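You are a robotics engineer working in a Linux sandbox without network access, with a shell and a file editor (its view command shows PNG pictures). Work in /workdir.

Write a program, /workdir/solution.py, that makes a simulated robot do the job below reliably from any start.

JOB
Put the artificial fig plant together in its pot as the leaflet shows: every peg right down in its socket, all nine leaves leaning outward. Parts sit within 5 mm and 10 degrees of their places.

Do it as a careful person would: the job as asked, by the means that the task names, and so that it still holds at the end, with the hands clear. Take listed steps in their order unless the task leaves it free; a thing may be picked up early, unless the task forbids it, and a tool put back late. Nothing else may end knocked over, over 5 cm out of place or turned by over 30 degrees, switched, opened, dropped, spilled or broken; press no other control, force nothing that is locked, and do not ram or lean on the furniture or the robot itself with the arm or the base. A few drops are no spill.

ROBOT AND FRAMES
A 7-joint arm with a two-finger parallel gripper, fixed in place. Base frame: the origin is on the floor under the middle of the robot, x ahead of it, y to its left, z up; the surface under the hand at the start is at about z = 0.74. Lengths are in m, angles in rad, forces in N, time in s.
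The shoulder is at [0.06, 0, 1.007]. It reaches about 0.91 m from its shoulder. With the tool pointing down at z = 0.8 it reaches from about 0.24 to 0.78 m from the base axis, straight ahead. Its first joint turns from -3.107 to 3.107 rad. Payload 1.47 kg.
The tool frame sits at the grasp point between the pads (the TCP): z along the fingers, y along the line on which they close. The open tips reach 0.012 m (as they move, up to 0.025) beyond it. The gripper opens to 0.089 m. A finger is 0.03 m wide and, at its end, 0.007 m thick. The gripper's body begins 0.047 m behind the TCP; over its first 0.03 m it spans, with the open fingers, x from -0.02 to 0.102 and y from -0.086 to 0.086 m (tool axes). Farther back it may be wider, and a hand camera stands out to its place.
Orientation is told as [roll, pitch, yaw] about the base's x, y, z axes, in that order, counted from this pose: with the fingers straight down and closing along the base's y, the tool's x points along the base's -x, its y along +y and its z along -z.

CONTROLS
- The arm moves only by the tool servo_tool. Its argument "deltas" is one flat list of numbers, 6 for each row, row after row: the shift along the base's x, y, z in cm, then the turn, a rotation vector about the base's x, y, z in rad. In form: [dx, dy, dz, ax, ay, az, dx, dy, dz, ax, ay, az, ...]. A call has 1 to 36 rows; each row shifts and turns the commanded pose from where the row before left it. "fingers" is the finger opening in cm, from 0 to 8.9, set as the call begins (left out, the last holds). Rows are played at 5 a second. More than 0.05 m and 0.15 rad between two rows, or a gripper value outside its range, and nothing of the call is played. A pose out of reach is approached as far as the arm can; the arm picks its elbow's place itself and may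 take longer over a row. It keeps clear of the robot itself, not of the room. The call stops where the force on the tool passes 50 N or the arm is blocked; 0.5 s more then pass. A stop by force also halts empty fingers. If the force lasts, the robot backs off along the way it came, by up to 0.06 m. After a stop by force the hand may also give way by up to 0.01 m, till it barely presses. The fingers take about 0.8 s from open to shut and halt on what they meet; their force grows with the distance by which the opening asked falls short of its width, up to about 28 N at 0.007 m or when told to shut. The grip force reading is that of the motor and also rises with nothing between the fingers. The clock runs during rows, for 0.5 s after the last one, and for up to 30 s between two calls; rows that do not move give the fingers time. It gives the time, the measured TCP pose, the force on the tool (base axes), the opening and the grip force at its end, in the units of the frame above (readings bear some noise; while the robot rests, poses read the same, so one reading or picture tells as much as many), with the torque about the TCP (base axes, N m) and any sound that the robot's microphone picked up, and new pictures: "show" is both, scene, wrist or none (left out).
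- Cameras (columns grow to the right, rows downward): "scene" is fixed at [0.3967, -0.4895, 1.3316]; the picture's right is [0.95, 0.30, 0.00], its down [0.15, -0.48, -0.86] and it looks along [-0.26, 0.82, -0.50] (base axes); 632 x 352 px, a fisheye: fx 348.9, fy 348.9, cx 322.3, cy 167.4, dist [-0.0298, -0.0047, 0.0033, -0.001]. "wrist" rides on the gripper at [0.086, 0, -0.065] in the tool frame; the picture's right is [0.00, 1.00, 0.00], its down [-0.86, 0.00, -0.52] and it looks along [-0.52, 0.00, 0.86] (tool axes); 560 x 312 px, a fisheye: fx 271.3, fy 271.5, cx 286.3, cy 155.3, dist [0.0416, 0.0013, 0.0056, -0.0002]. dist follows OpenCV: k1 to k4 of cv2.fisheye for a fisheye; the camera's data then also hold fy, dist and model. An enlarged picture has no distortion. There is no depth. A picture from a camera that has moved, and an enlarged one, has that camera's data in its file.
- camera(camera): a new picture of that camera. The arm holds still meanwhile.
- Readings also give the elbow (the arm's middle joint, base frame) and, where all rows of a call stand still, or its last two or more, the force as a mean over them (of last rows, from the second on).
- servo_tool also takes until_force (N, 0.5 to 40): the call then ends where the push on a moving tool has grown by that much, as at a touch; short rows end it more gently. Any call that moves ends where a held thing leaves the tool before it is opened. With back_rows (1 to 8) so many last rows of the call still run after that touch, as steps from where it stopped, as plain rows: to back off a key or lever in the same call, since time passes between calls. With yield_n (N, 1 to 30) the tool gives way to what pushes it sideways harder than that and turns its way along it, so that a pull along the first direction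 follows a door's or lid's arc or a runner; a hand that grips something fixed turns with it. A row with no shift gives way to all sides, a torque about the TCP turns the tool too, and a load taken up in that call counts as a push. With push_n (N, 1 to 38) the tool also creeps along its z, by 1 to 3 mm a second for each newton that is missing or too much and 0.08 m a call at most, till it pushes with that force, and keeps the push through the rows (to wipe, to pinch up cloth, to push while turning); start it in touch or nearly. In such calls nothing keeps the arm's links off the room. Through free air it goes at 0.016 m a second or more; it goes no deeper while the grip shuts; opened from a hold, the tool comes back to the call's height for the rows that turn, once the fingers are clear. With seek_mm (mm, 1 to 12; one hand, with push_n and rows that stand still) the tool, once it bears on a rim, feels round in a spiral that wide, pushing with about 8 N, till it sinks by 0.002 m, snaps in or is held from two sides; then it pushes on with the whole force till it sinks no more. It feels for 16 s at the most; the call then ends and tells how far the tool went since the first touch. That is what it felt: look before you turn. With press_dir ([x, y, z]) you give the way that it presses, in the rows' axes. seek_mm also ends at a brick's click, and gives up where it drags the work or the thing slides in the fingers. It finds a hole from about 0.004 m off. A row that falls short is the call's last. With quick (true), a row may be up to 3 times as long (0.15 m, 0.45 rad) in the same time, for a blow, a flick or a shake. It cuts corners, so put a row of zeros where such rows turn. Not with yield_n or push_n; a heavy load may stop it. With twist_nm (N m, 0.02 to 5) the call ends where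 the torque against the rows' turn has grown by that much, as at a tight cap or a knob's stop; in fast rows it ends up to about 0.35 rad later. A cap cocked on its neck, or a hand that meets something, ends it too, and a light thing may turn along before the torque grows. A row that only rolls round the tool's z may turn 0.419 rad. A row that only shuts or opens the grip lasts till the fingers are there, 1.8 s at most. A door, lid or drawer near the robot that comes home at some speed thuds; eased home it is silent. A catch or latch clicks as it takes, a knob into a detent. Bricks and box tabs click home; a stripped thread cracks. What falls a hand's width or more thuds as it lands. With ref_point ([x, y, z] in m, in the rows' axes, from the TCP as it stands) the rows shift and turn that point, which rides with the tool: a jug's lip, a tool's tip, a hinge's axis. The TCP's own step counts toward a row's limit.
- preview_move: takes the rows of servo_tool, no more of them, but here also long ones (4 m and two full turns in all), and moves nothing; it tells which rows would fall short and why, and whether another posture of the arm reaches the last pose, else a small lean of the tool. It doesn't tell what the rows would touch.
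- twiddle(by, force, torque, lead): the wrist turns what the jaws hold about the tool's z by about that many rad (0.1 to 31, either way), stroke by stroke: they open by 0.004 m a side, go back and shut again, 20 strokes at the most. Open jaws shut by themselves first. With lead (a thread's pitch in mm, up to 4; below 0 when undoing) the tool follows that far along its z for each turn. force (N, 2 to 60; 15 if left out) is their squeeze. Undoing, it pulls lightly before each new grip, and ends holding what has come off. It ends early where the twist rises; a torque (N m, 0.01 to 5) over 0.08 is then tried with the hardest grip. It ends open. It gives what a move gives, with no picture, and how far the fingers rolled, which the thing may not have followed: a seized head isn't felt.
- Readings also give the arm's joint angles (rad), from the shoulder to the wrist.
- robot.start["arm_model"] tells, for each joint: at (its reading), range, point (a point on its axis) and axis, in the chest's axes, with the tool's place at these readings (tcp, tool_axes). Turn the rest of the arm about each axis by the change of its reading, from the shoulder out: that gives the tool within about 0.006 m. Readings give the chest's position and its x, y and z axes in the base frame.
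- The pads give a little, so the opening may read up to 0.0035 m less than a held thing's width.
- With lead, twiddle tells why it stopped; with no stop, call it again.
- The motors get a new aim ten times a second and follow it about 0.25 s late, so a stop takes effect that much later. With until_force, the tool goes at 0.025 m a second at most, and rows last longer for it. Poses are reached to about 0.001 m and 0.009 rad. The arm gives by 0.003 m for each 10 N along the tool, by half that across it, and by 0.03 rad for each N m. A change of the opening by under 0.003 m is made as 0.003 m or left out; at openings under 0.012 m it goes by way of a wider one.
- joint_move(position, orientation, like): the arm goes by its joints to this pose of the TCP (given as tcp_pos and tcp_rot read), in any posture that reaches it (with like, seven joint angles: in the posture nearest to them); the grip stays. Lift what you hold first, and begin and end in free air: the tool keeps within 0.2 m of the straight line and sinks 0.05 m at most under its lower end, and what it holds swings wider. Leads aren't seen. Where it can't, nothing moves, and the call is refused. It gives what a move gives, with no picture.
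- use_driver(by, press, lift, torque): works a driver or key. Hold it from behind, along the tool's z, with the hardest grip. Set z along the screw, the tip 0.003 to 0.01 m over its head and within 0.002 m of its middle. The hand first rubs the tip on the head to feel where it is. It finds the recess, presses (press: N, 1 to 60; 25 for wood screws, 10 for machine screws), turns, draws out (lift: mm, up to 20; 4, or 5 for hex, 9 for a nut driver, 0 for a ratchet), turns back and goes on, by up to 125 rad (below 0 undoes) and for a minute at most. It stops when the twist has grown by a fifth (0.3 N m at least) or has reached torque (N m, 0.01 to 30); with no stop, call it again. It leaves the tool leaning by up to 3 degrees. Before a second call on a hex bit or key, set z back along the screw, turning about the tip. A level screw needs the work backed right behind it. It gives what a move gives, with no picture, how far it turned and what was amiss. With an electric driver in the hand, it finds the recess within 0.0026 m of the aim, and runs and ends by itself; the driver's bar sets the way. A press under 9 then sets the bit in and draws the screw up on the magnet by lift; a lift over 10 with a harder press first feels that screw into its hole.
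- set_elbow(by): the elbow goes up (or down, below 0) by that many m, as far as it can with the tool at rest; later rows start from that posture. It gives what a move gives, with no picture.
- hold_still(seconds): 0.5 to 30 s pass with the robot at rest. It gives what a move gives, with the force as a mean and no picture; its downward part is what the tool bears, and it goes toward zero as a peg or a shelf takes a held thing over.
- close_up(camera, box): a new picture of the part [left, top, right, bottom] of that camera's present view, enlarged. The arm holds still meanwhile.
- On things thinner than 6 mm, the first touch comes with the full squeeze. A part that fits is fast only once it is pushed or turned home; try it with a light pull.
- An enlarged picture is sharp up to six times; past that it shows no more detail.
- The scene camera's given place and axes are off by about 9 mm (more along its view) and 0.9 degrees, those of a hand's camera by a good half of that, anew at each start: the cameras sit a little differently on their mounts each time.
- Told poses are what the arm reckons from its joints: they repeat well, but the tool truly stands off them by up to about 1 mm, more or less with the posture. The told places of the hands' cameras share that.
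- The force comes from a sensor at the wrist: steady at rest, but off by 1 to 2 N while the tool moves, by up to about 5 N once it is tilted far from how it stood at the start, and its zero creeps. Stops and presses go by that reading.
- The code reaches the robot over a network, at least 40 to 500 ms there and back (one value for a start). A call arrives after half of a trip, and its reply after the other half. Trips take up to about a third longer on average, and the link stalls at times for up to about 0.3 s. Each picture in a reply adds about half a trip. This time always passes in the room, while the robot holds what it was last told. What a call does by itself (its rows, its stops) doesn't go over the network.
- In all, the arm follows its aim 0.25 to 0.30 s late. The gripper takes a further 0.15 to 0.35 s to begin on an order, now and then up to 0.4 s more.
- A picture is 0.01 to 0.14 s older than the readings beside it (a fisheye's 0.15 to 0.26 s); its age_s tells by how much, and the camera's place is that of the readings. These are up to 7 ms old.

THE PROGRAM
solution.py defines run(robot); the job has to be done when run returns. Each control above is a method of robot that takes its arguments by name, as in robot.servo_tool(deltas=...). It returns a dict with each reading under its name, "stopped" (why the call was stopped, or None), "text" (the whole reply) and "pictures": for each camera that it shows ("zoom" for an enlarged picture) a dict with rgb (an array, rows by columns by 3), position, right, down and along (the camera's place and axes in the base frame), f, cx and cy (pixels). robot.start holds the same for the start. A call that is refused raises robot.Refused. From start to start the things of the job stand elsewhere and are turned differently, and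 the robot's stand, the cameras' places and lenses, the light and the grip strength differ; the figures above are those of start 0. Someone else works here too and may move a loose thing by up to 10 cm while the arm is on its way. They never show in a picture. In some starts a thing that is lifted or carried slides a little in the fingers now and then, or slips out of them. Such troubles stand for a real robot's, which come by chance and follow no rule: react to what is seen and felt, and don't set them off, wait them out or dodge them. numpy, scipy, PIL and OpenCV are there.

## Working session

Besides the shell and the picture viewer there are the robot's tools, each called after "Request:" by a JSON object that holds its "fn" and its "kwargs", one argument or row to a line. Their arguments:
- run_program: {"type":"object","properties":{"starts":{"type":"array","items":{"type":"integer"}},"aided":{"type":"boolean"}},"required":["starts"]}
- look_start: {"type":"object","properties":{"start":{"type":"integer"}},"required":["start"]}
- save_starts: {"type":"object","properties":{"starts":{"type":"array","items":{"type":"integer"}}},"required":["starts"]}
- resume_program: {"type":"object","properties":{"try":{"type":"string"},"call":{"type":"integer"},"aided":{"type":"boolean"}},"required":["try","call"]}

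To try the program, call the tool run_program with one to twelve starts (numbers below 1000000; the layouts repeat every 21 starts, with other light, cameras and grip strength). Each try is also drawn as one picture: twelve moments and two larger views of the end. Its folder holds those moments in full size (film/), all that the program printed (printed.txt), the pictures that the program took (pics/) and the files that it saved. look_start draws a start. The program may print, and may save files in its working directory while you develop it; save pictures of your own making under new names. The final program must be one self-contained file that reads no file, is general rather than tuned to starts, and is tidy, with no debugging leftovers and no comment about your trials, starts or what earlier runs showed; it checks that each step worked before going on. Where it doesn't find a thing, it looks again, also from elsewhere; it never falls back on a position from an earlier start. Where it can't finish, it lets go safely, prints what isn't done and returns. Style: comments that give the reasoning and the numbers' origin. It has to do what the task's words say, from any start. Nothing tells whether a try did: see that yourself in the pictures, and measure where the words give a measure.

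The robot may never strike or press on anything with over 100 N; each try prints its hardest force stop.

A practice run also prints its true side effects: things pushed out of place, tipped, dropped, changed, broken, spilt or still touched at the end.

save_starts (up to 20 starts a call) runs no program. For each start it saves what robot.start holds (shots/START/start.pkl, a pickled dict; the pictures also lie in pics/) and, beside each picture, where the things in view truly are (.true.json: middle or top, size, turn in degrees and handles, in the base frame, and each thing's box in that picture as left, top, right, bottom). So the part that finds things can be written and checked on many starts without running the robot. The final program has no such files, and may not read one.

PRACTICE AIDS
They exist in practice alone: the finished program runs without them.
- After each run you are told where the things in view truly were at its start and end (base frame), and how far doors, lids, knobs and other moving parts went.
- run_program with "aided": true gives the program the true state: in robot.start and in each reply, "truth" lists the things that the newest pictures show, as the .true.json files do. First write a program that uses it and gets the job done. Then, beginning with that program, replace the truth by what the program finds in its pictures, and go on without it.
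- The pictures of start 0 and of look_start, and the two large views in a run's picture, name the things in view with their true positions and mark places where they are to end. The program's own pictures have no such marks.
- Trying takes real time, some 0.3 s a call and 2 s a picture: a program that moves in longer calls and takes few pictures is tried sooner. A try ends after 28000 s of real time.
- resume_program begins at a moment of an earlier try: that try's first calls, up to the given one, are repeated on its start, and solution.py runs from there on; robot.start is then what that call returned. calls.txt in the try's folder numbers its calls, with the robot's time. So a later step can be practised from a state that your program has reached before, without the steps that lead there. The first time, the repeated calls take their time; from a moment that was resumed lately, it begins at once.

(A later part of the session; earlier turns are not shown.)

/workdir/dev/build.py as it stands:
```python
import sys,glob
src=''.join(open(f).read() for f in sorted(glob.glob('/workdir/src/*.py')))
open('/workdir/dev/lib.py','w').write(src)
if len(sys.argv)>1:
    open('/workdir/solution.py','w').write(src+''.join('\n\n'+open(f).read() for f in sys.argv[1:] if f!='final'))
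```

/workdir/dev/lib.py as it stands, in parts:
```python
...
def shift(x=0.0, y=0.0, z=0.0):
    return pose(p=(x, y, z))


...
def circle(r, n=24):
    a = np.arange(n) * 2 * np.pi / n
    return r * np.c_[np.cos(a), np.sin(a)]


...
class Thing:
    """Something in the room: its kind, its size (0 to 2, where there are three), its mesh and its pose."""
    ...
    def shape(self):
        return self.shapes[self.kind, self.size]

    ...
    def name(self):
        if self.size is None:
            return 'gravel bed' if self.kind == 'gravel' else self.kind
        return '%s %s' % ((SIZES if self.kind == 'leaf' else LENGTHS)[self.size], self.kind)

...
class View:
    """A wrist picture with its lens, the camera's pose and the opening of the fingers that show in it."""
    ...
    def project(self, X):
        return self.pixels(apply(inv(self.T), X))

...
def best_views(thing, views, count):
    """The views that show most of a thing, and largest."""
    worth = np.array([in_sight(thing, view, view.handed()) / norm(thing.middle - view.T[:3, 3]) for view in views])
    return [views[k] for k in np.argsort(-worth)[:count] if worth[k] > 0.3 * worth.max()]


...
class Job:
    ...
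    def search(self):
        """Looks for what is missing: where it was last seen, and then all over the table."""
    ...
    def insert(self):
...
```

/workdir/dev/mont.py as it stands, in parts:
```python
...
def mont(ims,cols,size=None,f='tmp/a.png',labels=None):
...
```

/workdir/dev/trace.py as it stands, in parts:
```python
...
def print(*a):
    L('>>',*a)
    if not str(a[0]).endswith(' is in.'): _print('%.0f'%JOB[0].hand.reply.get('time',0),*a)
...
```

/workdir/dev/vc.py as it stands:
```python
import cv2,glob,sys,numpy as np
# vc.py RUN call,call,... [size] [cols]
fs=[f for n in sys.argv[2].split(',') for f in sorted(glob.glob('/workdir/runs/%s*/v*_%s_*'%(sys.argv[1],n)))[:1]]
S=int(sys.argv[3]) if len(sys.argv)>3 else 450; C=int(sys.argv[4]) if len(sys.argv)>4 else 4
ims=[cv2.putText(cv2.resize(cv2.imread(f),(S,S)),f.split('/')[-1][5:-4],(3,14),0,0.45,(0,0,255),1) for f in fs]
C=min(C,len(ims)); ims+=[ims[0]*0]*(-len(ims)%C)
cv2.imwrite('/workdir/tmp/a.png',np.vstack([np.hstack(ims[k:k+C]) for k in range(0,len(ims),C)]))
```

View /workdir/tmp/a.png

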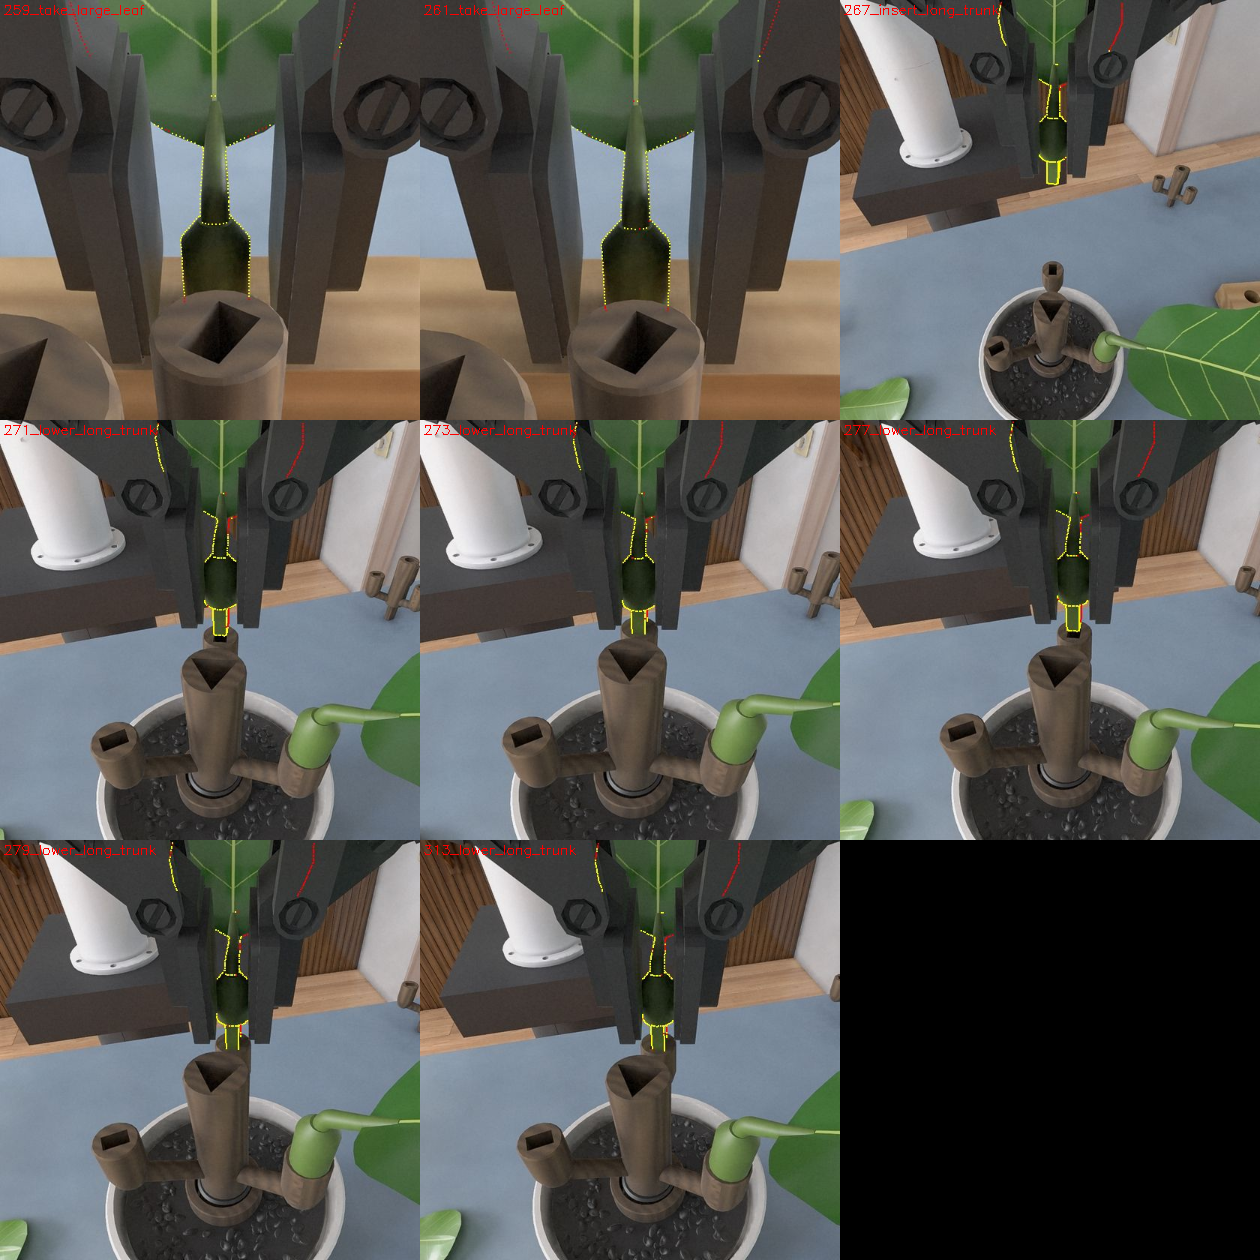

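```bash
cd /workdir; dev/lg 021_start46 "." 170 | grep -v "@" | awk -F'#' '{split($2,a," "); if (a[1]>=44 && a[1]<=135) print}' | grep -v "^.* servo [0-9]* {} " | cut -c1-150 | head -150
```

```text
 96.2 #51 fit pot r8.0 a 0.64 [0.79,0.55,0.56,0.67] [-0.01,0.02,1.14,-0.05,-0.27,-0.01]
 96.2 #52 servo 1 {'fingers': 2.0} p [0.5379,0.1392,0.9198] F [0.0,0.3,0.0] w 0.0201 
 98.1 #53 camera [4.6,-0.58,-12.33,-0.63,-0.21,-0.43] table 0.7402
 98.1 #53 potyaw 37.1 true 37.0
 98.1 #53 TAKE gravel bed [ 0.553 -0.033 0.738] tilt 1 True
 98.1 #54 servo 30 {'fingers': 4.91} p [0.5182,-0.1047,0.8508] F [0.2,0.4,0.0] w 0.0486 
 106.3 #56 fit gravel bed r6.0 a 0.99 [-0.54,-0.69,3.41,-0.17,0.2,1.57]
 106.3 #57 servo 26 {'fingers': 4.91} p [0.5535,-0.0333,0.8192] F [-0.1,0.2,-0.1] w 0.0486 
 113.0 #58 fit gravel bed r4.0 a 0.96 [0.99,0.94] [0.03,-0.07,0.07,0.01,0.11,0.9]
 113.0 #59 servo 7 {'until_force': 10} p [0.5523,-0.033,0.7898] F [0.2,0.2,-0.3] w 0.0486 
 115.9 #60 fit gravel bed r2.0 a 0.95 [0.99,0.9] [0.06,0.2,-0.26,-0.01,-0.01,-0.08]
 115.9 #61 servo 5 {'until_force': 10} p [0.5531,-0.0324,0.7743] F [-0.1,0.2,0.0] w 0.0486 
 118.2 #62 fit gravel bed r1.5 a 0.94 [0.99,0.87] [-0.01,0.1,-0.14,0.03,0.02,0.17]
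 118.2 #62 PINCH gravel bed [ 0.552 -0.033 0.741] tilt 0 spin -80 pitch -0
 118.2 #63 servo 1 {'fingers': 0.0} p [0.5531,-0.0324,0.7743] F [0.2,0.2,0.1] w 0.0331 
 120.1 #64 truth gravel bed [0.552,-0.032,0.794] 0
 122.5 #65 fit gravel bed r2.0 a 0.95 [0.11,-0.04,0.21,0.16,-0.32,0.21]
 122.5 #65 INSERT
 122.5 #66 truth gravel bed [0.546,0.135,0.872] 0
 126.5 #67 fit pot r5.0 a 0.98 [0.0,-0.3,-0.0,-0.02,0.09,0.0]
 126.5 #67 fit gravel bed r2.0 a 0.94 [0.12,0.05,0.2,0.18,-0.28,0.24]
 126.5 #67 offset [0.33,0.72,52.54] rot [-0.2,0.1,0.2]
 126.5 #68 servo 7 {'until_force': 10} p [0.5455,0.1349,0.8719] F [0.0,0.1,-0.8] w 0.0331 
 126.5 #68 truth gravel bed [0.545,0.135,0.846] 0
 129.3 #69 fit pot r3.0 a 0.99 [-0.18,-0.2,-0.13,-0.03,0.06,0.0]
 129.3 #69 fit gravel bed r2.0 a 0.92 [0.1,0.07,0.18,0.16,-0.25,0.22]
 129.3 #69 offset [-0.16,0.14,26.74] rot [0.2,-0.4,-0.3]
 129.3 #69 LOWER (0,0,0)
 129.3 #70 servo 5 {'until_force': 10} p [0.5458,0.1341,0.865] F [-0.1,0.1,-0.7] w 0.0331 
 129.3 #70 truth gravel bed [0.545,0.134,0.839] 0
 131.4 #71 fit pot r1.5 a 0.99 [-0.05,-0.21,-0.04,-0.04,0.02,-0.0]
 131.4 #71 fit gravel bed r2.0 a 0.90 [0.09,0.06,0.14,0.22,-0.2,0.3]
 131.4 #71 offset [-0.26,-0.58,19.86] rot [-0.1,0.1,-0.4]
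 131.4 #72 servo 4 {'until_force': 10} p [0.5465,0.1349,0.8648] F [0.1,0.2,-0.7] w 0.0331 
 133.3 #73 fit pot r1.5 a 0.99 [0.01,0.29,0.11,0.0,-0.0,0.0]
 133.3 #73 fit gravel bed r2.0 a 0.88 [0.1,0.06,0.14,0.19,-0.2,0.27]
 133.3 #73 offset [0.02,0.4,19.72] rot [-0.1,0.1,0.2]
 133.3 #74 servo 4 {'until_force': 10} p [0.546,0.1342,0.8645] F [-0.1,0.1,-0.9] w 0.0331 
 135.2 #75 fit pot r1.5 a 1.00 [0.08,-0.15,-0.21,-0.01,0.01,-0.0]
 135.2 #75 fit gravel bed r2.0 a 0.89 [0.11,0.06,0.14,0.1,-0.19,0.22]
 135.2 #75 offset [-0.03,0.12,19.38] rot [0.4,-0.0,0.3]
 135.2 #76 servo 23 {'until_force': 5} p [0.5464,0.1348,0.8462] F [-0.2,0.3,0.4] w 0.0331 STOP18
 135.2 #76 truth gravel bed [0.545,0.135,0.82] 0
 140.0 #77 fit pot r3.0 a 0.95 [-0.07,-0.16,-0.01,-0.02,-0.01,0.0]
 140.0 #77 fit gravel bed r2.0 a 0.90 [0.13,0.01,0.08,0.02,-0.23,0.6]
 140.0 #77 offset [0.22,0.29,1.29] rot [-0.0,-0.2,0.0]
 140.0 #78 servo 8 {'until_force': 8} p [0.5465,0.1348,0.8462] F [0.0,0.4,0.3] w 0.0331 STOP6
 142.3 #79 fit pot r3.0 a 0.96 [-0.01,0.05,0.07,-0.0,-0.0,0.0]
 142.3 #79 fit gravel bed r2.0 a 0.91 [0.11,0.02,0.09,-0.1,-0.18,0.45]
 142.3 #79 offset [0.24,0.29,1.31] rot [0.0,-0.2,0.2]
 142.3 #80 servo 8 {'until_force': 14} p [0.5466,0.1347,0.8462] F [-2.9,-0.9,11.8] w 0.0331 
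 145.0 #81 fit pot r3.0 a 0.96 [0.13,-0.02,-0.19,-0.0,-0.0,0.0]
 145.0 #81 fit gravel bed r2.0 a 0.93 [0.12,0.0,0.08,0.18,-0.39,0.58]
 145.0 #81 offset [0.4,0.31,1.29] rot [-0.0,-0.2,-0.5]
 145.0 #81 LOWER (0,0,0)
 145.0 #82 servo 8 {'until_force': 10} p [0.5457,0.1348,0.8573] F [2.2,1.9,-2.1] w 0.0331 
 145.0 #82 truth gravel bed [0.545,0.135,0.831] 1
 147.8 #82 >> Setback: the hand met something.
 147.8 #82 REVIEW
 149.5 #84 truth gravel bed [0.493,0.164,0.977] 21
 152.9 #86 truth gravel bed [0.575,0.185,0.977] 21
 158.4 #88 truth gravel bed [0.596,0.105,0.976] 21
 164.0 #90 truth gravel bed [0.515,0.085,0.977] 21
 168.9 #91 fit pot r4.0 a 0.56 [0.76,0.78,0.43,0.28] [-0.64,0.69,1.04,-0.05,0.06,-0.0]
 168.9 #91 fit pot r14.0 a 0.58 [0.48,0.59,0.73,0.51] [-0.13,0.97,1.2,0.09,-0.2,0.0]
 168.9 #91 reviewed
 168.9 #91 INSERT
 177.2 #93 fit pot r5.0 a 0.97 [0.46,-0.39,-0.61,0.14,-0.05,-0.0]
 177.2 #93 fit gravel bed r2.0 a 0.96 [0.2,0.04,0.15,0.32,-0.15,0.48]
 177.2 #93 offset [-0.82,-0.29,51.83] rot [0.1,0.5,-0.2]
 177.2 #94 servo 7 {'until_force': 10} p [0.5455,0.1344,0.8727] F [0.0,0.2,-0.9] w 0.0331 
 179.9 #95 fit pot r3.0 a 1.00 [0.03,-0.09,-0.18,-0.03,-0.01,0.0]
 179.9 #95 fit gravel bed r2.0 a 0.94 [0.19,0.07,0.15,0.32,-0.14,0.45]
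 179.9 #95 offset [-0.37,-0.31,27.45] rot [0.0,0.2,-0.2]
 179.9 #95 LOWER (0,0,0)
 179.9 #96 servo 5 {'until_force': 10} p [0.5461,0.1353,0.8652] F [0.1,0.3,-1.1] w 0.0331 
 182.1 #97 fit pot r1.5 a 0.98 [-0.15,0.11,-0.24,-0.03,0.0,0.0]
 182.1 #97 fit gravel bed r2.0 a 0.90 [0.18,0.05,0.1,0.19,-0.05,0.35]
 182.1 #97 offset [0.07,0.55,19.94] rot [-0.0,-0.3,0.5]
 182.1 #98 servo 4 {'until_force': 10} p [0.5458,0.1343,0.8648] F [-0.1,0.3,-1.2] w 0.0331 
 184.0 #99 fit pot r1.5 a 0.98 [0.14,0.03,0.23,0.02,0.02,-0.0]
 184.0 #99 fit gravel bed r2.0 a 0.89 [0.18,0.05,0.1,0.31,-0.05,0.48]
 184.0 #99 offset [-0.51,-0.31,19.78] rot [0.1,0.2,-0.2]
 184.0 #100 servo 23 {'until_force': 5} p [0.5462,0.1346,0.8463] F [0.0,-0.2,-0.1] w 0.0331 STOP18
 188.8 #101 fit pot r3.0 a 0.95 [0.1,-0.05,-0.27,-0.01,0.0,0.0]
 188.8 #101 fit gravel bed r2.0 a 0.92 [0.22,0.02,0.06,0.1,-0.24,0.67]
 188.8 #101 offset [0.2,0.12,1.25] rot [-0.0,-0.3,-0.2]
 188.8 #102 servo 8 {'until_force': 8} p [0.5461,0.1344,0.8462] F [-0.2,0.1,0.5] w 0.0331 STOP6
 191.1 #103 fit pot r3.0 a 0.95 [0.0,-0.03,-0.01,-0.01,-0.0,0.0]
 191.1 #103 fit gravel bed r2.0 a 0.89 [0.23,0.04,0.06,-0.06,-0.22,0.4]
 191.1 #103 offset [0.11,-0.09,1.24] rot [0.0,-0.2,0.1]
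 191.1 #104 servo 8 {'until_force': 14} p [0.5466,0.1346,0.8462] F [-0.4,0.2,0.5] w 0.0331 STOP8
 193.9 #105 fit pot r3.0 a 0.94 [0.21,-0.09,0.37,-0.02,-0.03,-0.0]
 193.9 #105 fit gravel bed r2.0 a 0.92 [0.02,0.01,0.07,-0.26,-0.29,0.87]
 193.9 #105 offset [0.54,0.03,1.21] rot [-0.0,-0.3,0.1]
 193.9 #105 LOWER (0,0,0)
 193.9 #106 servo 8 {'until_force': 10} p [0.5466,0.1345,0.8648] F [0.1,0.0,-1.2] w 0.0331 
 196.6 #107 fit pot r1.5 a 0.99 [-0.25,0.31,-0.25,0.02,0.01,-0.0]
 196.6 #107 fit gravel bed r2.0 a 0.92 [-0.01,0.04,0.08,0.07,-0.19,0.88]
 196.6 #107 offset [0.29,0.03,19.7] rot [0.0,-0.0,-0.1]
 196.6 #108 servo 23 {'until_force': 5} p [0.5468,0.1344,0.8461] F [0.1,0.2,0.1] w 0.0331 STOP19
 201.5 #109 fit pot r3.0 a 0.97 [0.09,-0.06,0.22,-0.02,-0.02,-0.0]
 201.5 #109 fit gravel bed r2.0 a 0.92 [0.02,0.01,0.07,-0.34,-0.28,0.77]
 201.5 #109 offset [0.62,0.12,1.2] rot [-0.0,-0.2,0.2]
 201.5 #110 servo 8 {'until_force': 8} p [0.5466,0.1344,0.846] F [-0.1,0.1,0.1] w 0.0331 STOP6
 203.8 #111 fit pot r3.0 a 0.96 [0.04,-0.02,-0.06,-0.01,0.0,-0.0]
 203.8 #111 fit gravel bed r2.0 a 0.90 [-0.02,0.02,0.06,-0.26,-0.37,1.02]
 203.8 #111 offset [0.47,0.05,1.21] rot [-0.0,-0.3,-0.0]
 203.8 #112 servo 8 {'until_force': 14} p [0.5471,0.1345,0.8459] F [-0.5,-0.1,0.4] w 0.0331 STOP8
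 206.6 #113 fit pot r3.0 a 0.96 [0.08,0.1,-0.3,0.02,-0.0,0.01]
 206.6 #113 fit gravel bed r2.0 a 0.93 [-0.18,-0.01,0.07,-0.92,-0.64,0.88]
 206.6 #113 offset [0.75,0.29,1.19] rot [-0.0,-0.3,0.7]
 206.6 #113 LOWER (0,0,4)
 206.6 #114 servo 8 {'until_force': 10} p [0.5502,0.1335,0.8644] F [0.1,0.1,-1.2] w 0.0331 
 209.3 #115 fit pot r1.5 a 0.98 [-0.29,-0.34,0.14,0.03,-0.02,-0.0]
 209.3 #115 fit gravel bed r2.0 a 0.92 [-0.21,0.06,0.07,-0.39,-0.52,0.98]
 209.3 #115 offset [0.3,0.52,19.51] rot [0.0,4.2,-0.5]
 209.3 #116 servo 4 {'until_force': 10} p [0.5494,0.1328,0.8643] F [0.3,0.2,-1.1] w 0.0331 
 211.3 #117 fit pot r1.5 a 0.99 [0.04,0.07,0.01,0.0,0.01,0.0]
 211.3 #117 fit gravel bed r2.0 a 0.90 [-0.21,0.05,0.07,-0.49,-0.53,0.9]
 211.3 #117 offset [0.1,-0.39,19.37] rot [0.0,4.1,0.1]
 211.3 #118 servo 4 {'until_force': 10} p [0.5493,0.1328,0.8642] F [0.5,0.2,-1.3] w 0.0331 
 213.2 #119 fit pot r1.5 a 0.99 [-0.0,0.05,0.04,0.0,0.0,-0.0]
 213.2 #119 fit gravel bed r2.0 a 0.92 [-0.21,0.05,0.08,-0.48,-0.54,0.89]
 213.2 #119 offset [0.08,-0.45,19.33] rot [0.0,4.1,0.2]
 213.2 #120 servo 23 {'until_force': 5} p [0.5491,0.134,0.8549] F [-0.8,0.5,-0.1] w 0.0331 STOP11
 216.5 #121 fit pot r3.0 a 0.95 [0.08,0.04,0.06,-0.03,0.01,0.0]
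 216.5 #121 fit gravel bed r2.0 a 0.91 [-0.22,0.04,0.04,-0.44,-0.56,0.95]
 216.5 #121 offset [-0.87,0.58,10.18] rot [0.0,4.2,0.1]
 216.5 #122 servo 15 {'until_force': 8} p [0.5486,0.1346,0.8473] F [-2.4,1.2,-0.1] w 0.0331 STOP12
 220.0 #123 fit pot r3.0 a 0.95 [0.02,-0.07,-0.14,-0.01,0.04,-0.01]
 220.0 #123 fit gravel bed r2.0 a 0.91 [-0.57,0.02,0.05,-2.05,-0.96,1.5]
 220.0 #123 offset [-0.18,0.57,2.79] rot [-0.0,1.8,0.6]
 220.0 #124 servo 9 {'until_force': 14} p [0.5532,0.1329,0.8474] F [-3.6,2.0,11.9] w 0.0331 
 220.0 #124 truth white plant pot [0.548,0.134,0.787] 3
 220.0 #124 truth gravel bed [0.55,0.134,0.822] 3
 222.9 #125 fit pot r3.0 a 0.45 [1.3,-0.5,-0.35,-0.08,0.16,0.01]
 222.9 #125 fit pot r6.0 a 0.90 [0.83,0.13,1.87,0.16,2.6,-0.0]
 222.9 #125 fit gravel bed r2.0 a 0.94 [-0.71,-0.02,0.05,-2.29,-0.98,2.01]
 222.9 #125 offset [0.41,0.84,1.04] rot [0.0,0.2,-0.1]
 222.9 #125 LOWER (1.2,0,-4)
 222.9 #126 servo 8 {'until_force': 10} p [0.548,0.1334,0.8563] F [-0.9,3.5,-2.2] w 0.0331 
 225.6 #126 >> Setback: the hand met something.
 225.6 #126 REVIEW
 227.5 #128 truth gravel bed [0.497,0.163,0.979] 22
 247.1 #135 fit pot r4.0 a 0.39 [0.43,0.39,0.37,0.37] [-3.4,-0.26,-1.64,0.02,-0.09,0.01]
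 247.1 #135 fit pot r14.0 a 0.40 [0.32,0.38,0.49,0.39] [-3.31,0.07,-1.15,-0.08,-0.14,-0.0]
 247.1 #135 FIND_POT
```

```bash
cd /workdir; cat > dev/fin.py <<'E'
import sys,glob,re,collections
for d in sorted(sum((glob.glob('runs/%s*'%p) for p in sys.argv[1:]),[])):
    out=[]; o=None; ins=False; cam=''
    for l in open(d+'/log.txt'):
        m=re.search(r'PINCH (\w+ ?\w*)',l)
        if m: name=m[1].strip(); ins=False
        if ' INSERT' in l: ins=True
        if ' PARK' in l: ins=False
        m=re.search(r'offset (\[.*\]) rot',l)
        if m: o=eval(m[1])
        if 'LET_GO' in l and ins: out.append('%s%s %.1f'%(name[0].upper(),name.split()[-1][0],o[2]))
        if ' camera ' in l: cam=l.split('camera')[1].strip().replace(', ',',')
    print(d[9:],cam,'|',' '.join(out))
E
python dev/fin.py 021; dev/lg 021 "fit pot r8.0"; python dev/vc.py 021_start46 51,77,91,135 500 2
```

```text
start42 [-0.15,0.39,-7.9,0.36,0.05,0.0] table 0.7398 | Gb 0.1 Lt -0.2 Ll 0.1 Ll 0.6 Ll -0.5 Mt -1.0 Ml 0.1 Ml -0.1 Ml -0.3 St -1.1 Sl -0.1 Sl -0.3 Sl -0.2 Bb -0.3
start44 [-0.44,-2.91,-7.84,-0.22,-0.16,-0.12] table 0.7405 | Gb 0.6 Lt -0.3 Ll 0.2 Ll 0.3 Ll 0.8
start45 [6.75,-2.32,2.5,-0.18,-0.07,-0.05] table 0.7407 | Gb 0.4 Lt -0.2 Ll 0.1 Ll -0.1 Ll 0.1 Mt -0.7 Ml -0.3 Ml -0.3 Ml -0.1 St -0.6 Sl -0.1 Sl -0.4 Sl -0.2 Bb -0.3
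start46 [4.6,-0.58,-12.33,-0.63,-0.21,-0.43] table 0.7402 | 
start47 [-1.6,-1.35,-4.18,-0.09,-0.08,-0.25] table 0.7406 | Gb 0.9 Lt -0.9 Ll -0.2 Ll -0.1 Ll -0.1 Mt -0.9 Ml -0.5 Ml 0.4 Ml -0.4 St -1.4 Sl -0.1 Sl -0.2 Sl -0.2 Bb -0.4
start48 [3.71,-3.75,-8.15,-0.04,0.3,0.23] table 0.7405 | Gb 0.8 Lt -0.7 Ll -0.2 Ll 0.0 Ll 0.1 Mt -0.8 Ml -0.4 Ml -0.1 Ml -0.5 St 0.0 Sl -0.2 Sl -0.4 Sl -0.2 Bb 0.6
start49 [-3.25,-1.4,-6.23,-0.13,0.31,0.02] table 0.7406 | Gb 1.0 Lt 0.0 Ll -0.0 Ll 0.1 Ll 0.9 Mt -1.3 Ml -0.2 Ml -0.2
start50 [-5.06,-5.79,-0.06,-0.14,-0.23,-0.24] table 0.7403 | Gb 0.4 Lt -0.7 Ll 0.4 Ll 0.1 Ll -0.2 Mt -1.8 Ml 0.2 Ml -0.2 Ml 0.2 St -0.9
start51 [-1.59,-1.6,-7.8,0.07,-0.11,0.04] table 0.7402 | Gb 0.7 Lt -0.5 Ll -0.1 Ll -0.1 Ll -0.6 Mt -0.9 Ml -0.1 Ml -0.3 Ml -0.4 St -0.6 Sl -0.2 Sl 0.2 Sl -0.2 Bb -0.1
start52 [3.75,-0.21,1.16,-0.48,-0.3,0.09] table 0.7403 | Gb 0.8 Lt -0.2 Ll -0.1 Ll 0.5 Ll -0.2 Mt -0.4 Ml -0.3 Ml -0.1 Ml -0.1 St -0.1 Sl -0.1 Sl -0.1 Sl -0.0 Bb -0.1
 109.9 #51 fit pot r8.0 a 0.55 [0.48,0.65,0.78,0.29] [-0.11,1.12,-0.23,0.04,0.09,-0.0]
 87.6 #51 fit pot r8.0 a 0.72 [0.56,0.93,0.88,0.52] [-0.25,0.25,0.67,-0.18,0.05,0.01]
 194.5 #86 fit pot r8.0 a 0.80 [0.59,0.88,0.94,0.8] [0.09,-0.29,0.23,0.04,-0.01,0.01]
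 96.2 #51 fit pot r8.0 a 0.64 [0.79,0.55,0.56,0.67] [-0.01,0.02,1.14,-0.05,-0.27,-0.01]
 88.3 #47 fit pot r8.0 a 0.73 [0.81,0.69,0.87,0.54] [-0.15,0.1,0.6,-0.07,-0.32,-0.01]
 88.5 #51 fit pot r8.0 a 0.78 [0.75,0.67,0.82,0.86] [0.23,0.12,-0.33,0.08,0.01,0.0]
 313.7 #163 fit pot r8.0 a 0.68 [0.64,0.57,0.52,0.97] [-0.04,0.76,0.44,0.02,-0.15,0.0]
 106.6 #55 fit pot r8.0 a 0.63 [0.93,0.48,0.53,0.56] [-0.34,0.55,0.05,-0.02,-0.04,-0.01]
 89.2 #51 fit pot r8.0 a 0.65 [0.55,0.91,0.63,0.54] [0.17,0.28,0.68,-0.18,-0.1,-0.01]
 122.0 #59 fit pot r8.0 a 0.77 [0.98,0.8,0.69,0.6] [-0.23,0.32,0.59,-0.14,-0.09,0.01]
```

View /workdir/tmp/a.png

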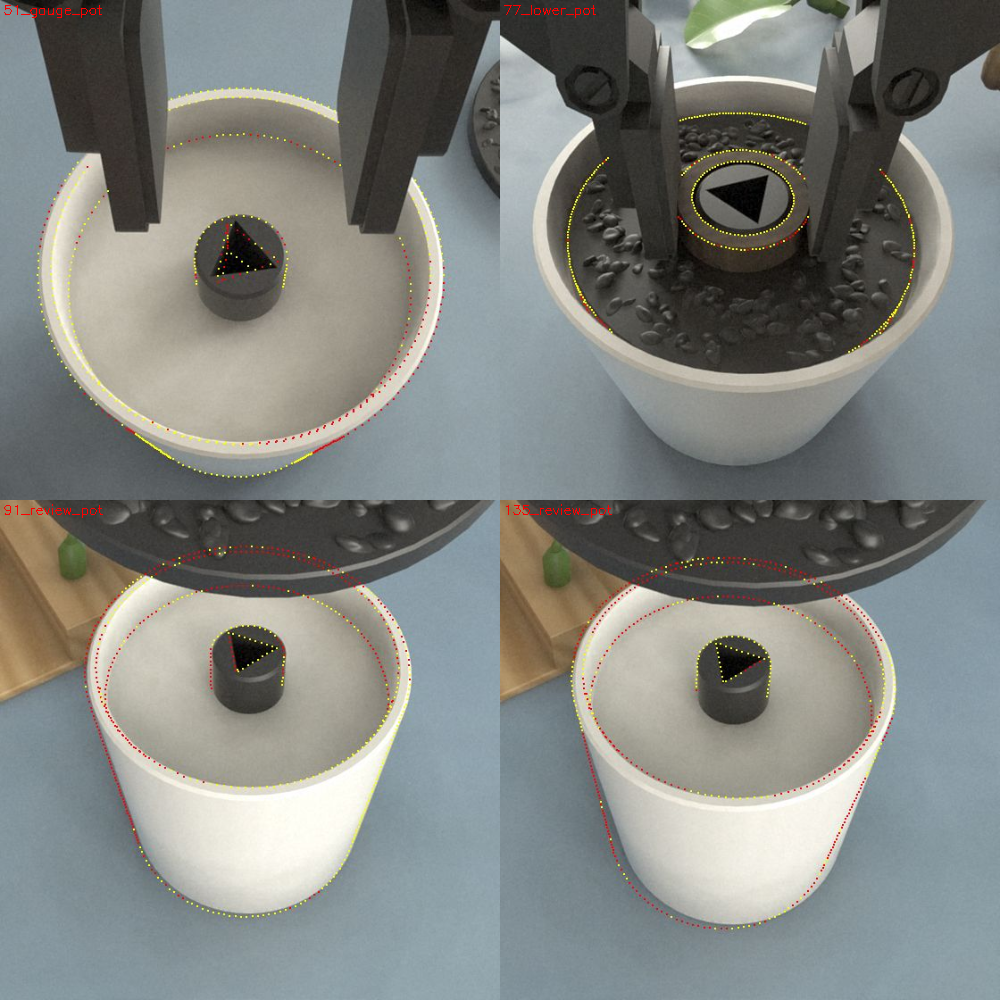

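```bash
cd /workdir; dev/lg 021_start50 "." 190 | grep -v "@" | tail -48 | head -32; echo; dev/lg 021_start49 ">>|TAKE|SEARCH|PARK|things" 420 | sed 's/ leaf//g; s/ trunk/T/g' | cut -c1-520 | head -60
```

```text
 666.3 #363 truth short trunk piece [0.527,0.094,0.961] 0
 671.9 #364 fit medium trunk r3.0 a 0.87 [-0.21,0.86,0.03,-0.17,-0.62,-0.18]
 671.9 #364 fit short trunk r2.0 a 0.96 [-0.16,0.07,-0.05,-2.07,0.44,-2.04]
 671.9 #364 offset [0.07,0.18,-0.93] rot [-0.2,0.8,0.3]
 671.9 #364 LET_GO 0.02568
 671.9 #365 servo 1 {'fingers': 2.57} p [0.5211,0.0924,1.0069] F [-0.3,0.5,0.2] w 0.0255 
 673.6 #366 servo 11 {} p [0.5211,0.0921,1.0514] F [-0.6,0.3,-0.1] w 0.0255 
 676.6 #367 fit medium trunk r6.0 a 0.89 [0.06,-0.58,0.04,0.04,0.48,-0.09]
 676.6 #367 fit short trunk r3.0 a 0.96 [-0.14,0.19,-0.4,0.38,0.19,0.38]
 676.6 #367 sits short trunk [-0.14,0.19,-0.4,0.38,0.19,0.38] lean 0.1
 676.6 #367 >> The short trunk is in.
 676.6 #367 TAKE small leaf [ 0.277 -0.348 0.749] tilt 62 True
 676.6 #368 servo 36 {'fingers': 2.03} p [0.3081,-0.3334,1.1071] F [-0.6,0.0,0.2] w 0.0195 
 685.9 #369 servo 15 {'fingers': 2.03} p [0.1848,-0.2951,0.9439] F [-0.4,0.4,0.2] w 0.0195 
 688.6 #369 >> Setback: the arm stopped short (None).
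 688.6 #369 TAKE small leaf [ 0.277 -0.348 0.749] tilt 62 True
 688.6 #370 servo 28 {'fingers': 2.03} p [0.1835,-0.2939,0.9463] F [-0.4,0.4,-0.1] w 0.0195 
 694.3 #370 >> Setback: the arm stopped short (None).
 694.3 #370 TAKE small leaf [ 0.277 -0.348 0.749] tilt 62 True
 694.3 #371 servo 32 {'fingers': 2.03} p [0.1839,-0.2939,0.9441] F [-0.2,0.2,0.5] w 0.0195 
 700.8 #371 >> Setback: the arm stopped short (None).
 700.8 #371 TAKE small leaf [ 0.277 -0.348 0.749] tilt 62 True
 700.8 #372 servo 28 {'fingers': 2.03} p [0.1843,-0.2945,0.945] F [-0.3,0.2,0.4] w 0.0195 
 706.4 #372 >> Setback: the arm stopped short (None).
 706.4 #372 TAKE small leaf [ 0.277 -0.348 0.749] tilt 62 True
 706.4 #373 servo 32 {'fingers': 2.03} p [0.1843,-0.2935,0.9453] F [-0.4,0.4,0.4] w 0.0195 
 712.9 #373 >> Setback: the arm stopped short (None).
 712.9 #373 TAKE small leaf [ 0.277 -0.348 0.749] tilt 62 True
 712.9 #374 servo 32 {'fingers': 2.03} p [0.1844,-0.294,0.9454] F [-0.3,0.6,0.1] w 0.0195 
 719.4 #374 >> Setback: the arm stopped short (None).
 719.4 #374 TAKE small leaf [ 0.277 -0.348 0.749] tilt 62 True
 719.4 #375 servo 32 {'fingers': 2.03} p [0.184,-0.2946,0.9437] F [-0.4,0.6,0.3] w 0.0195 

 56.7 #42 SEARCH
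 290.9 #154 things pot [0.505 0.089 0.785] 0; holder [0.59 0.381 0.751] 0; holder [ 0.469 -0.224 0.752] 0; medium [ 0.575 -0.129 0.744] 54; large [0.619 0.258 0.749] 45; medium [ 0.598 -0.281 0.746] 54; large [0.692 0.357 0.796] 4; small [ 0.324 -0.299 0.744] 61; small [ 0.467 -0.092 0.753] 125; small [ 0.422 -0.236 0.797] 3; large [0.681 0.502 0.742] 43; gravel bed [0.672 0.07
 290.9 #154 things pot [0.505 0.089 0.785] 0; holder [0.59 0.381 0.751] 0; holder [ 0.469 -0.224 0.752] 0; medium [ 0.575 -0.129 0.744] 54; large [0.619 0.258 0.749] 45; medium [ 0.598 -0.281 0.746] 54; large [0.692 0.357 0.796] 4; small [ 0.324 -0.299 0.744] 61; small [ 0.467 -0.092 0.753] 125; small [ 0.422 -0.236 0.797] 3; large [0.681 0.502 0.742] 43; gravel bed [0.672 0.07
 315.2 #165 TAKE gravel bed [0.672 0.077 0.74 ] tilt 1 True
 360.5 #193 >> The gravel bed is in.
 360.5 #193 TAKE longT [0.365 0.194 0.759] tilt 0 True
 399.0 #223 >> The longT is in.
 399.0 #223 TAKE large [0.563 0.283 0.763] tilt 45 True
 442.4 #249 >> The large is in.
 442.4 #249 TAKE large [0.638 0.37 0.766] tilt 4 True
 524.2 #313 >> Setback: the large does not go in.
 524.2 #313 PARK
 540.2 #321 SEARCH
 781.9 #444 things holder [0.59 0.381 0.751] 0; holder [ 0.469 -0.224 0.752] 0; medium [ 0.575 -0.129 0.744] 54; medium [ 0.598 -0.281 0.746] 54; small [ 0.324 -0.299 0.744] 61; small [ 0.467 -0.092 0.753] 125; small [ 0.422 -0.236 0.797] 3; large [0.681 0.502 0.742] 43; shortT [0.336 0.319 0.773] 0; mediumT [0.571 0.41 0.782] 1; bud [ 0.401 -0.365 0.782] 2; large [0.367 0
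 781.9 #444 >> Setback: not found:let,medium.
 781.9 #444 TAKE large [0.37 0.382 0.752] tilt 41 True
 829.9 #471 >> The large is in.
 829.9 #471 TAKE large [0.725 0.458 0.751] tilt 43 False
 850.1 #483 PARK
 864.6 #490 TAKE large [0.329 0.41 0.753] tilt 44 True
 938.0 #541 >> The large is in.
 957.1 #549 TAKE mediumT [0.569 0.403 0.763] tilt 1 True
1005.6 #572 >> The mediumT is in.
1005.6 #572 TAKE medium [ 0.619 -0.155 0.751] tilt 54 True
1055.7 #600 >> The medium is in.
1055.7 #600 TAKE medium [ 0.552 -0.303 0.755] tilt 54 True
1103.3 #626 >> The medium is in.
1103.3 #626 SEARCH
1338.7 #737 things holder [0.59 0.381 0.751] 0; holder [ 0.469 -0.224 0.752] 0; small [ 0.324 -0.299 0.744] 61; small [ 0.467 -0.092 0.753] 125; small [ 0.422 -0.236 0.797] 3; shortT [0.336 0.319 0.773] 0; bud [ 0.401 -0.365 0.782] 2;let [ 0.787 -0.11 0.875] 0; missing [('leaf',1)]
1338.7 #737 >> Setback: not found: medium.
1338.7 #737 SEARCH
1519.7 #824 things holder [0.59 0.381 0.751] 0; holder [ 0.469 -0.224 0.752] 0; small [ 0.324 -0.299 0.744] 61; small [ 0.467 -0.092 0.753] 125; small [ 0.422 -0.236 0.797] 3; shortT [0.336 0.319 0.773] 0; bud [ 0.401 -0.365 0.782] 2;let [ 0.787 -0.11 0.875] 0; medium [ 0.501 -0.072 0.768] 128; missing []
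1519.7 #824 >> Setback: no way to take a medium.
1519.7 #824 >> Setback: no way to take a medium.
1519.7 #824 >> Setback: no way to take a medium.
1519.7 #824 >> Setback: no way to take a medium.
1519.7 #824 >> Setback: no way to take a medium.
1519.7 #824 >> Setback: no way to take a medium.
1519.7 #824 >> Setback: no way to take a medium.
1519.7 #824 >> Setback: no way to take a medium.
1519.7 #824 >> Setback: no way to take a medium.
1519.7 #824 >> Setback: no way to take a medium.
1519.7 #824 >> Setback: no way to take a medium.
```

```bash
cd /workdir; cat tmp/top.py | head -30; dev/lg 021_start49 "truth" 120 | head -22; python - <<'E'
import cv2,glob
fs=sorted(glob.glob('runs/021_start49/film/*')); print(fs)
E
```

```text
import sys,pickle; sys.path.insert(0,'/workdir/dev')
exec(open('/workdir/dev/lib.py').read()); from mont import mont
COL=dict(leaf=(40,160,40),bud=(200,200,0),trunk=(120,60,10),gravel=(0,0,0),pot=(255,255,255),holder=(220,180,120),leaflet=(250,200,250))
def topview(things,hull,sc=330,extra=()):
    im=np.full((int(1.15*sc),int(2.0*sc),3),200,np.uint8)
    def px(X): return np.c_[(1.0-X[:,1])*sc,(1.0-X[:,0])*sc].round().astype(np.int32)
    cv2.fillConvexPoly(im,px(hull[:,0]*MM),(120,140,180))
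    for t in sorted(things,key=lambda t:(t.kind!='holder',t.middle[2])):
        c=COL[t.kind]
        if t.kind=='leaf': c=((20,110,20),(40,170,40),(110,230,110))[t.size] if lean(t.T)<1.6 else (255,0,0)
        u=px(t.cloud(2.5*MM)); u=u[(u>=0).all(1)&(u[:,0]<im.shape[1])&(u[:,1]<im.shape[0])]; im[u[:,1],u[:,0]]=c
        if t.kind=='leaf': cv2.circle(im,tuple(map(int,px(t.T[None,:3,3])[0])),2,(255,0,255) if lean(t.T)<0.3 else (0,0,0),-1)
    cv2.circle(im,tuple(map(int,px(np.zeros((1,3)))[0])),5,(255,0,0),-1)
    for r in (0.4,0.6,0.8): cv2.circle(im,tuple(map(int,px(np.zeros((1,3)))[0])),int(r*sc),(90,90,90),1)
    for X in extra: cv2.circle(im,tuple(map(int,px(np.array([X]))[0])),3,(255,128,0),-1)
    return im
def loadf(s):
    th,hull,err=pickle.load(open('/workdir/tmp/found%d.pkl'%s,'rb')); return [Thing(*t) for t in th],hull,err
if __name__=='__main__':
    S=eval(sys.argv[1]); mont([topview(*loadf(s)[:2]) for s in S],3,620,labels=[str(s) for s in S])
 0.0 #1 truth white plant pot [0.505,0.089,0.784] 0
 0.0 #1 truth gravel bed [0.672,0.077,0.748] 0
 0.0 #1 truth long trunk piece [0.359,0.187,0.782] 0
 0.0 #1 truth large plastic leaf [0.619,0.257,0.749] 45
 0.0 #1 truth large plastic leaf [0.692,0.357,0.797] 4
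 0.0 #1 truth large plastic leaf [0.679,0.501,0.744] 44
 0.0 #1 truth medium trunk piece [0.571,0.409,0.782] 0
 0.0 #1 truth medium plastic leaf [0.574,-0.129,0.744] 54
 0.0 #1 truth medium plastic leaf [0.598,-0.281,0.747] 54
 0.0 #1 truth medium plastic leaf [0.571,-0.422,0.744] 52
 0.0 #1 truth short trunk piece [0.327,0.312,0.774] 0
 0.0 #1 truth small plastic leaf [0.467,-0.092,0.754] 125
 0.0 #1 truth small plastic leaf [0.422,-0.236,0.797] 3
 0.0 #1 truth small plastic leaf [0.324,-0.3,0.744] 61
 0.0 #1 truth plastic bud [0.4,-0.365,0.784] 0
 0.0 #1 truth stem holder [0.47,-0.267,0.753] 0
 27.5 #21 truth leaflet [0.783,-0.217,0.873] 0
 32.0 #25 truth stem holder [0.59,0.382,0.753] 0
 337.2 #177 truth gravel bed [0.672,0.077,0.793] 0
 339.4 #179 truth gravel bed [0.504,0.088,0.871] 0
 343.0 #181 truth gravel bed [0.504,0.088,0.847] 1
 345.5 #183 truth gravel bed [0.504,0.088,0.839] 1
['runs/021_start49/film/00_0s.png', 'runs/021_start49/film/01_41s.png', 'runs/021_start49/film/02_102s.png', 'runs/021_start49/film/03_145s.png', 'runs/021_start49/film/04_244s.png', 'runs/021_start49/film/05_345s.png', 'runs/021_start49/film/06_536s.png', 'runs/021_start49/film/07_742s.png', 'runs/021_start49/film/08_922s.png', 'runs/021_start49/film/09_1086s.png', 'runs/021_start49/film/10_1345s.png', 'runs/021_start49/film/11_1520s.png']
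```

View /workdir/runs/021_start49/film.png

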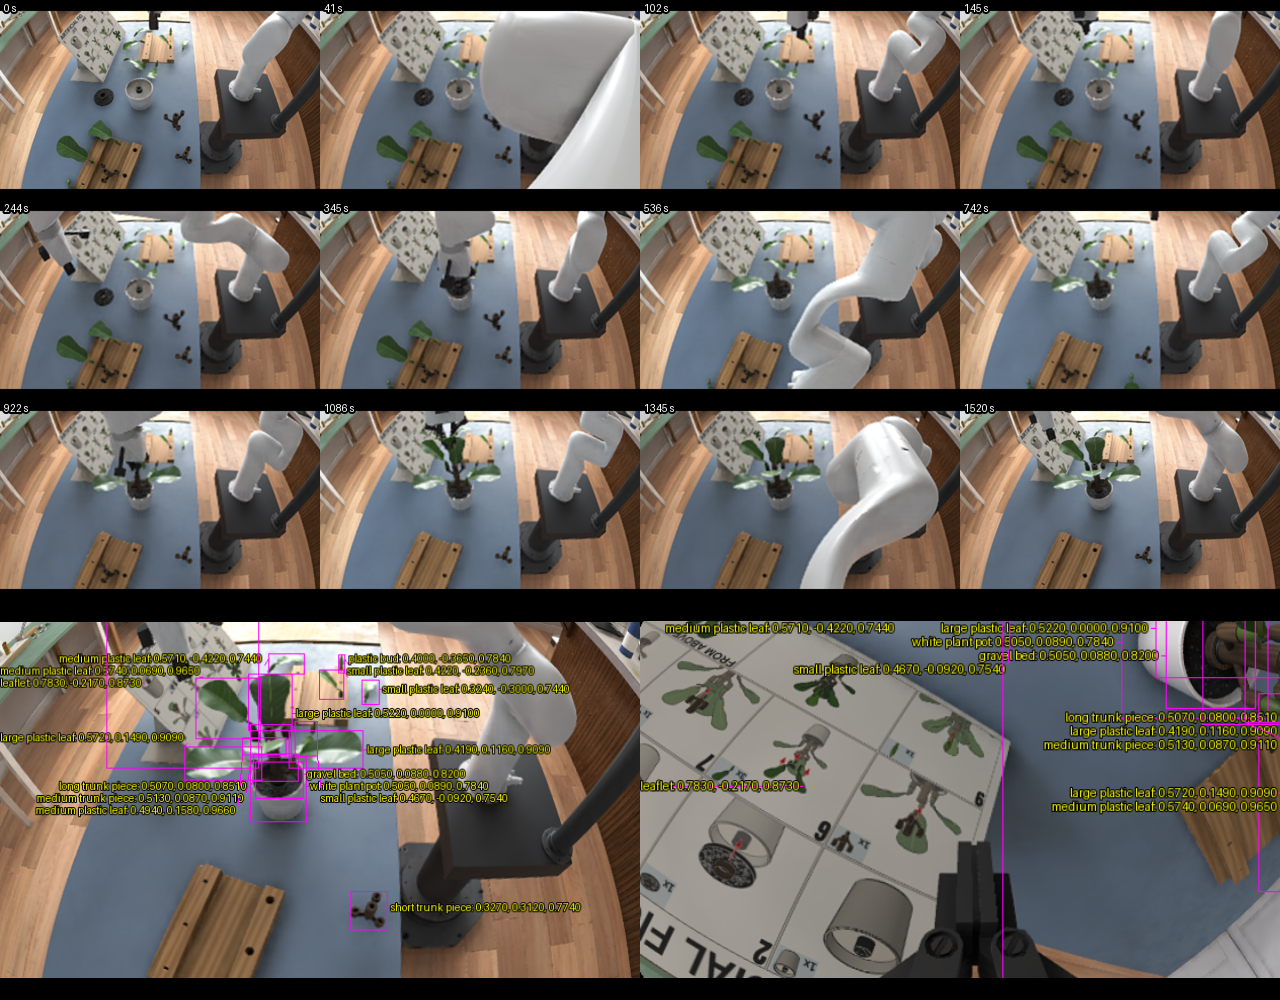

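```bash
cd /workdir; python dev/build.py >/dev/null; cat dev/mont.py; cat > dev/wide.py <<'E'
import sys,pickle,glob; sys.path.insert(0,'/workdir/dev')
from lib import *
def load(run,lo=0,hi=42,error=None):
    D=glob.glob('/workdir/runs/%s*'%run)[0]; w=pickle.load(open(D+'/wide.pkl','rb'))
    e=w['error'] if error is None else error
    vs=[]
    for n,p,o in w['wide']:
        if lo<=n<=hi: vs.append(View(p,o,e)); vs[-1].n=n
    return vs,w
def state(run,n):
    return pickle.load(open(glob.glob('/workdir/runs/%s*'%run)[0]+'/state_%d.pkl'%n,'rb'))
E
cat > tmp/w1.py <<'E'
import sys; sys.path.insert(0,'dev')
from wide import *; from mont import mont
vs,w=load('021_start49',0,42)
t=Thing('leaf',1,shift(0.571,-0.422,0.744)@shift(*-Thing('leaf',1).shape.middle))
b=best_views(t,vs,6)
ims=[]
for v in b:
    im=v.rgb.copy(); u=v.project(t.middle).astype(int); cv2.circle(im,tuple(map(int,u)),3,(255,0,0),-1); ims.append(im)
mont(ims,2,640,labels=[str(v.n) for v in b])
E
python tmp/w1.py
```

```text
import pickle,numpy as np,cv2,sys
def mont(ims,cols,size=None,f='tmp/a.png',labels=None):
    out=[]
    for i,im in enumerate(ims):
        if size:
            s=size/max(im.shape[:2]); im=cv2.resize(im,None,fx=s,fy=s,interpolation=cv2.INTER_AREA if s<1 else cv2.INTER_CUBIC)
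        im=np.ascontiguousarray(im).copy()
        cv2.putText(im,str(labels[i] if labels else i),(4,16),0,0.5,(255,255,0),1)
        out.append(im)
    H=max(i.shape[0] for i in out);W=max(i.shape[1] for i in out)
    rows=(len(out)+cols-1)//cols
    M=np.zeros((rows*H,cols*W,3),np.uint8)
    for k,im in enumerate(out): M[k//cols*H:k//cols*H+im.shape[0],k%cols*W:k%cols*W+im.shape[1]]=im
    cv2.imwrite(f,M[...,::-1])
def gam(im,g=0.7): return (255*(im/255.)**g).astype(np.uint8)
if __name__=='__main__':
    L=pickle.load(open(sys.argv[1]+'/log.pkl','rb')); idx=eval(sys.argv[2]) if len(sys.argv)>2 else range(len(L))
    mont([gam(L[i]['pic']['rgb'][::-1,::-1] if L[i]['cam']=='wrist' else L[i]['pic']['rgb']) for i in idx],int(sys.argv[3]) if len(sys.argv)>3 else 4,int(sys.argv[4]) if len(sys.argv)>4 else 400,labels=[f"{i} {L[i]['name']}" for i in idx])
```

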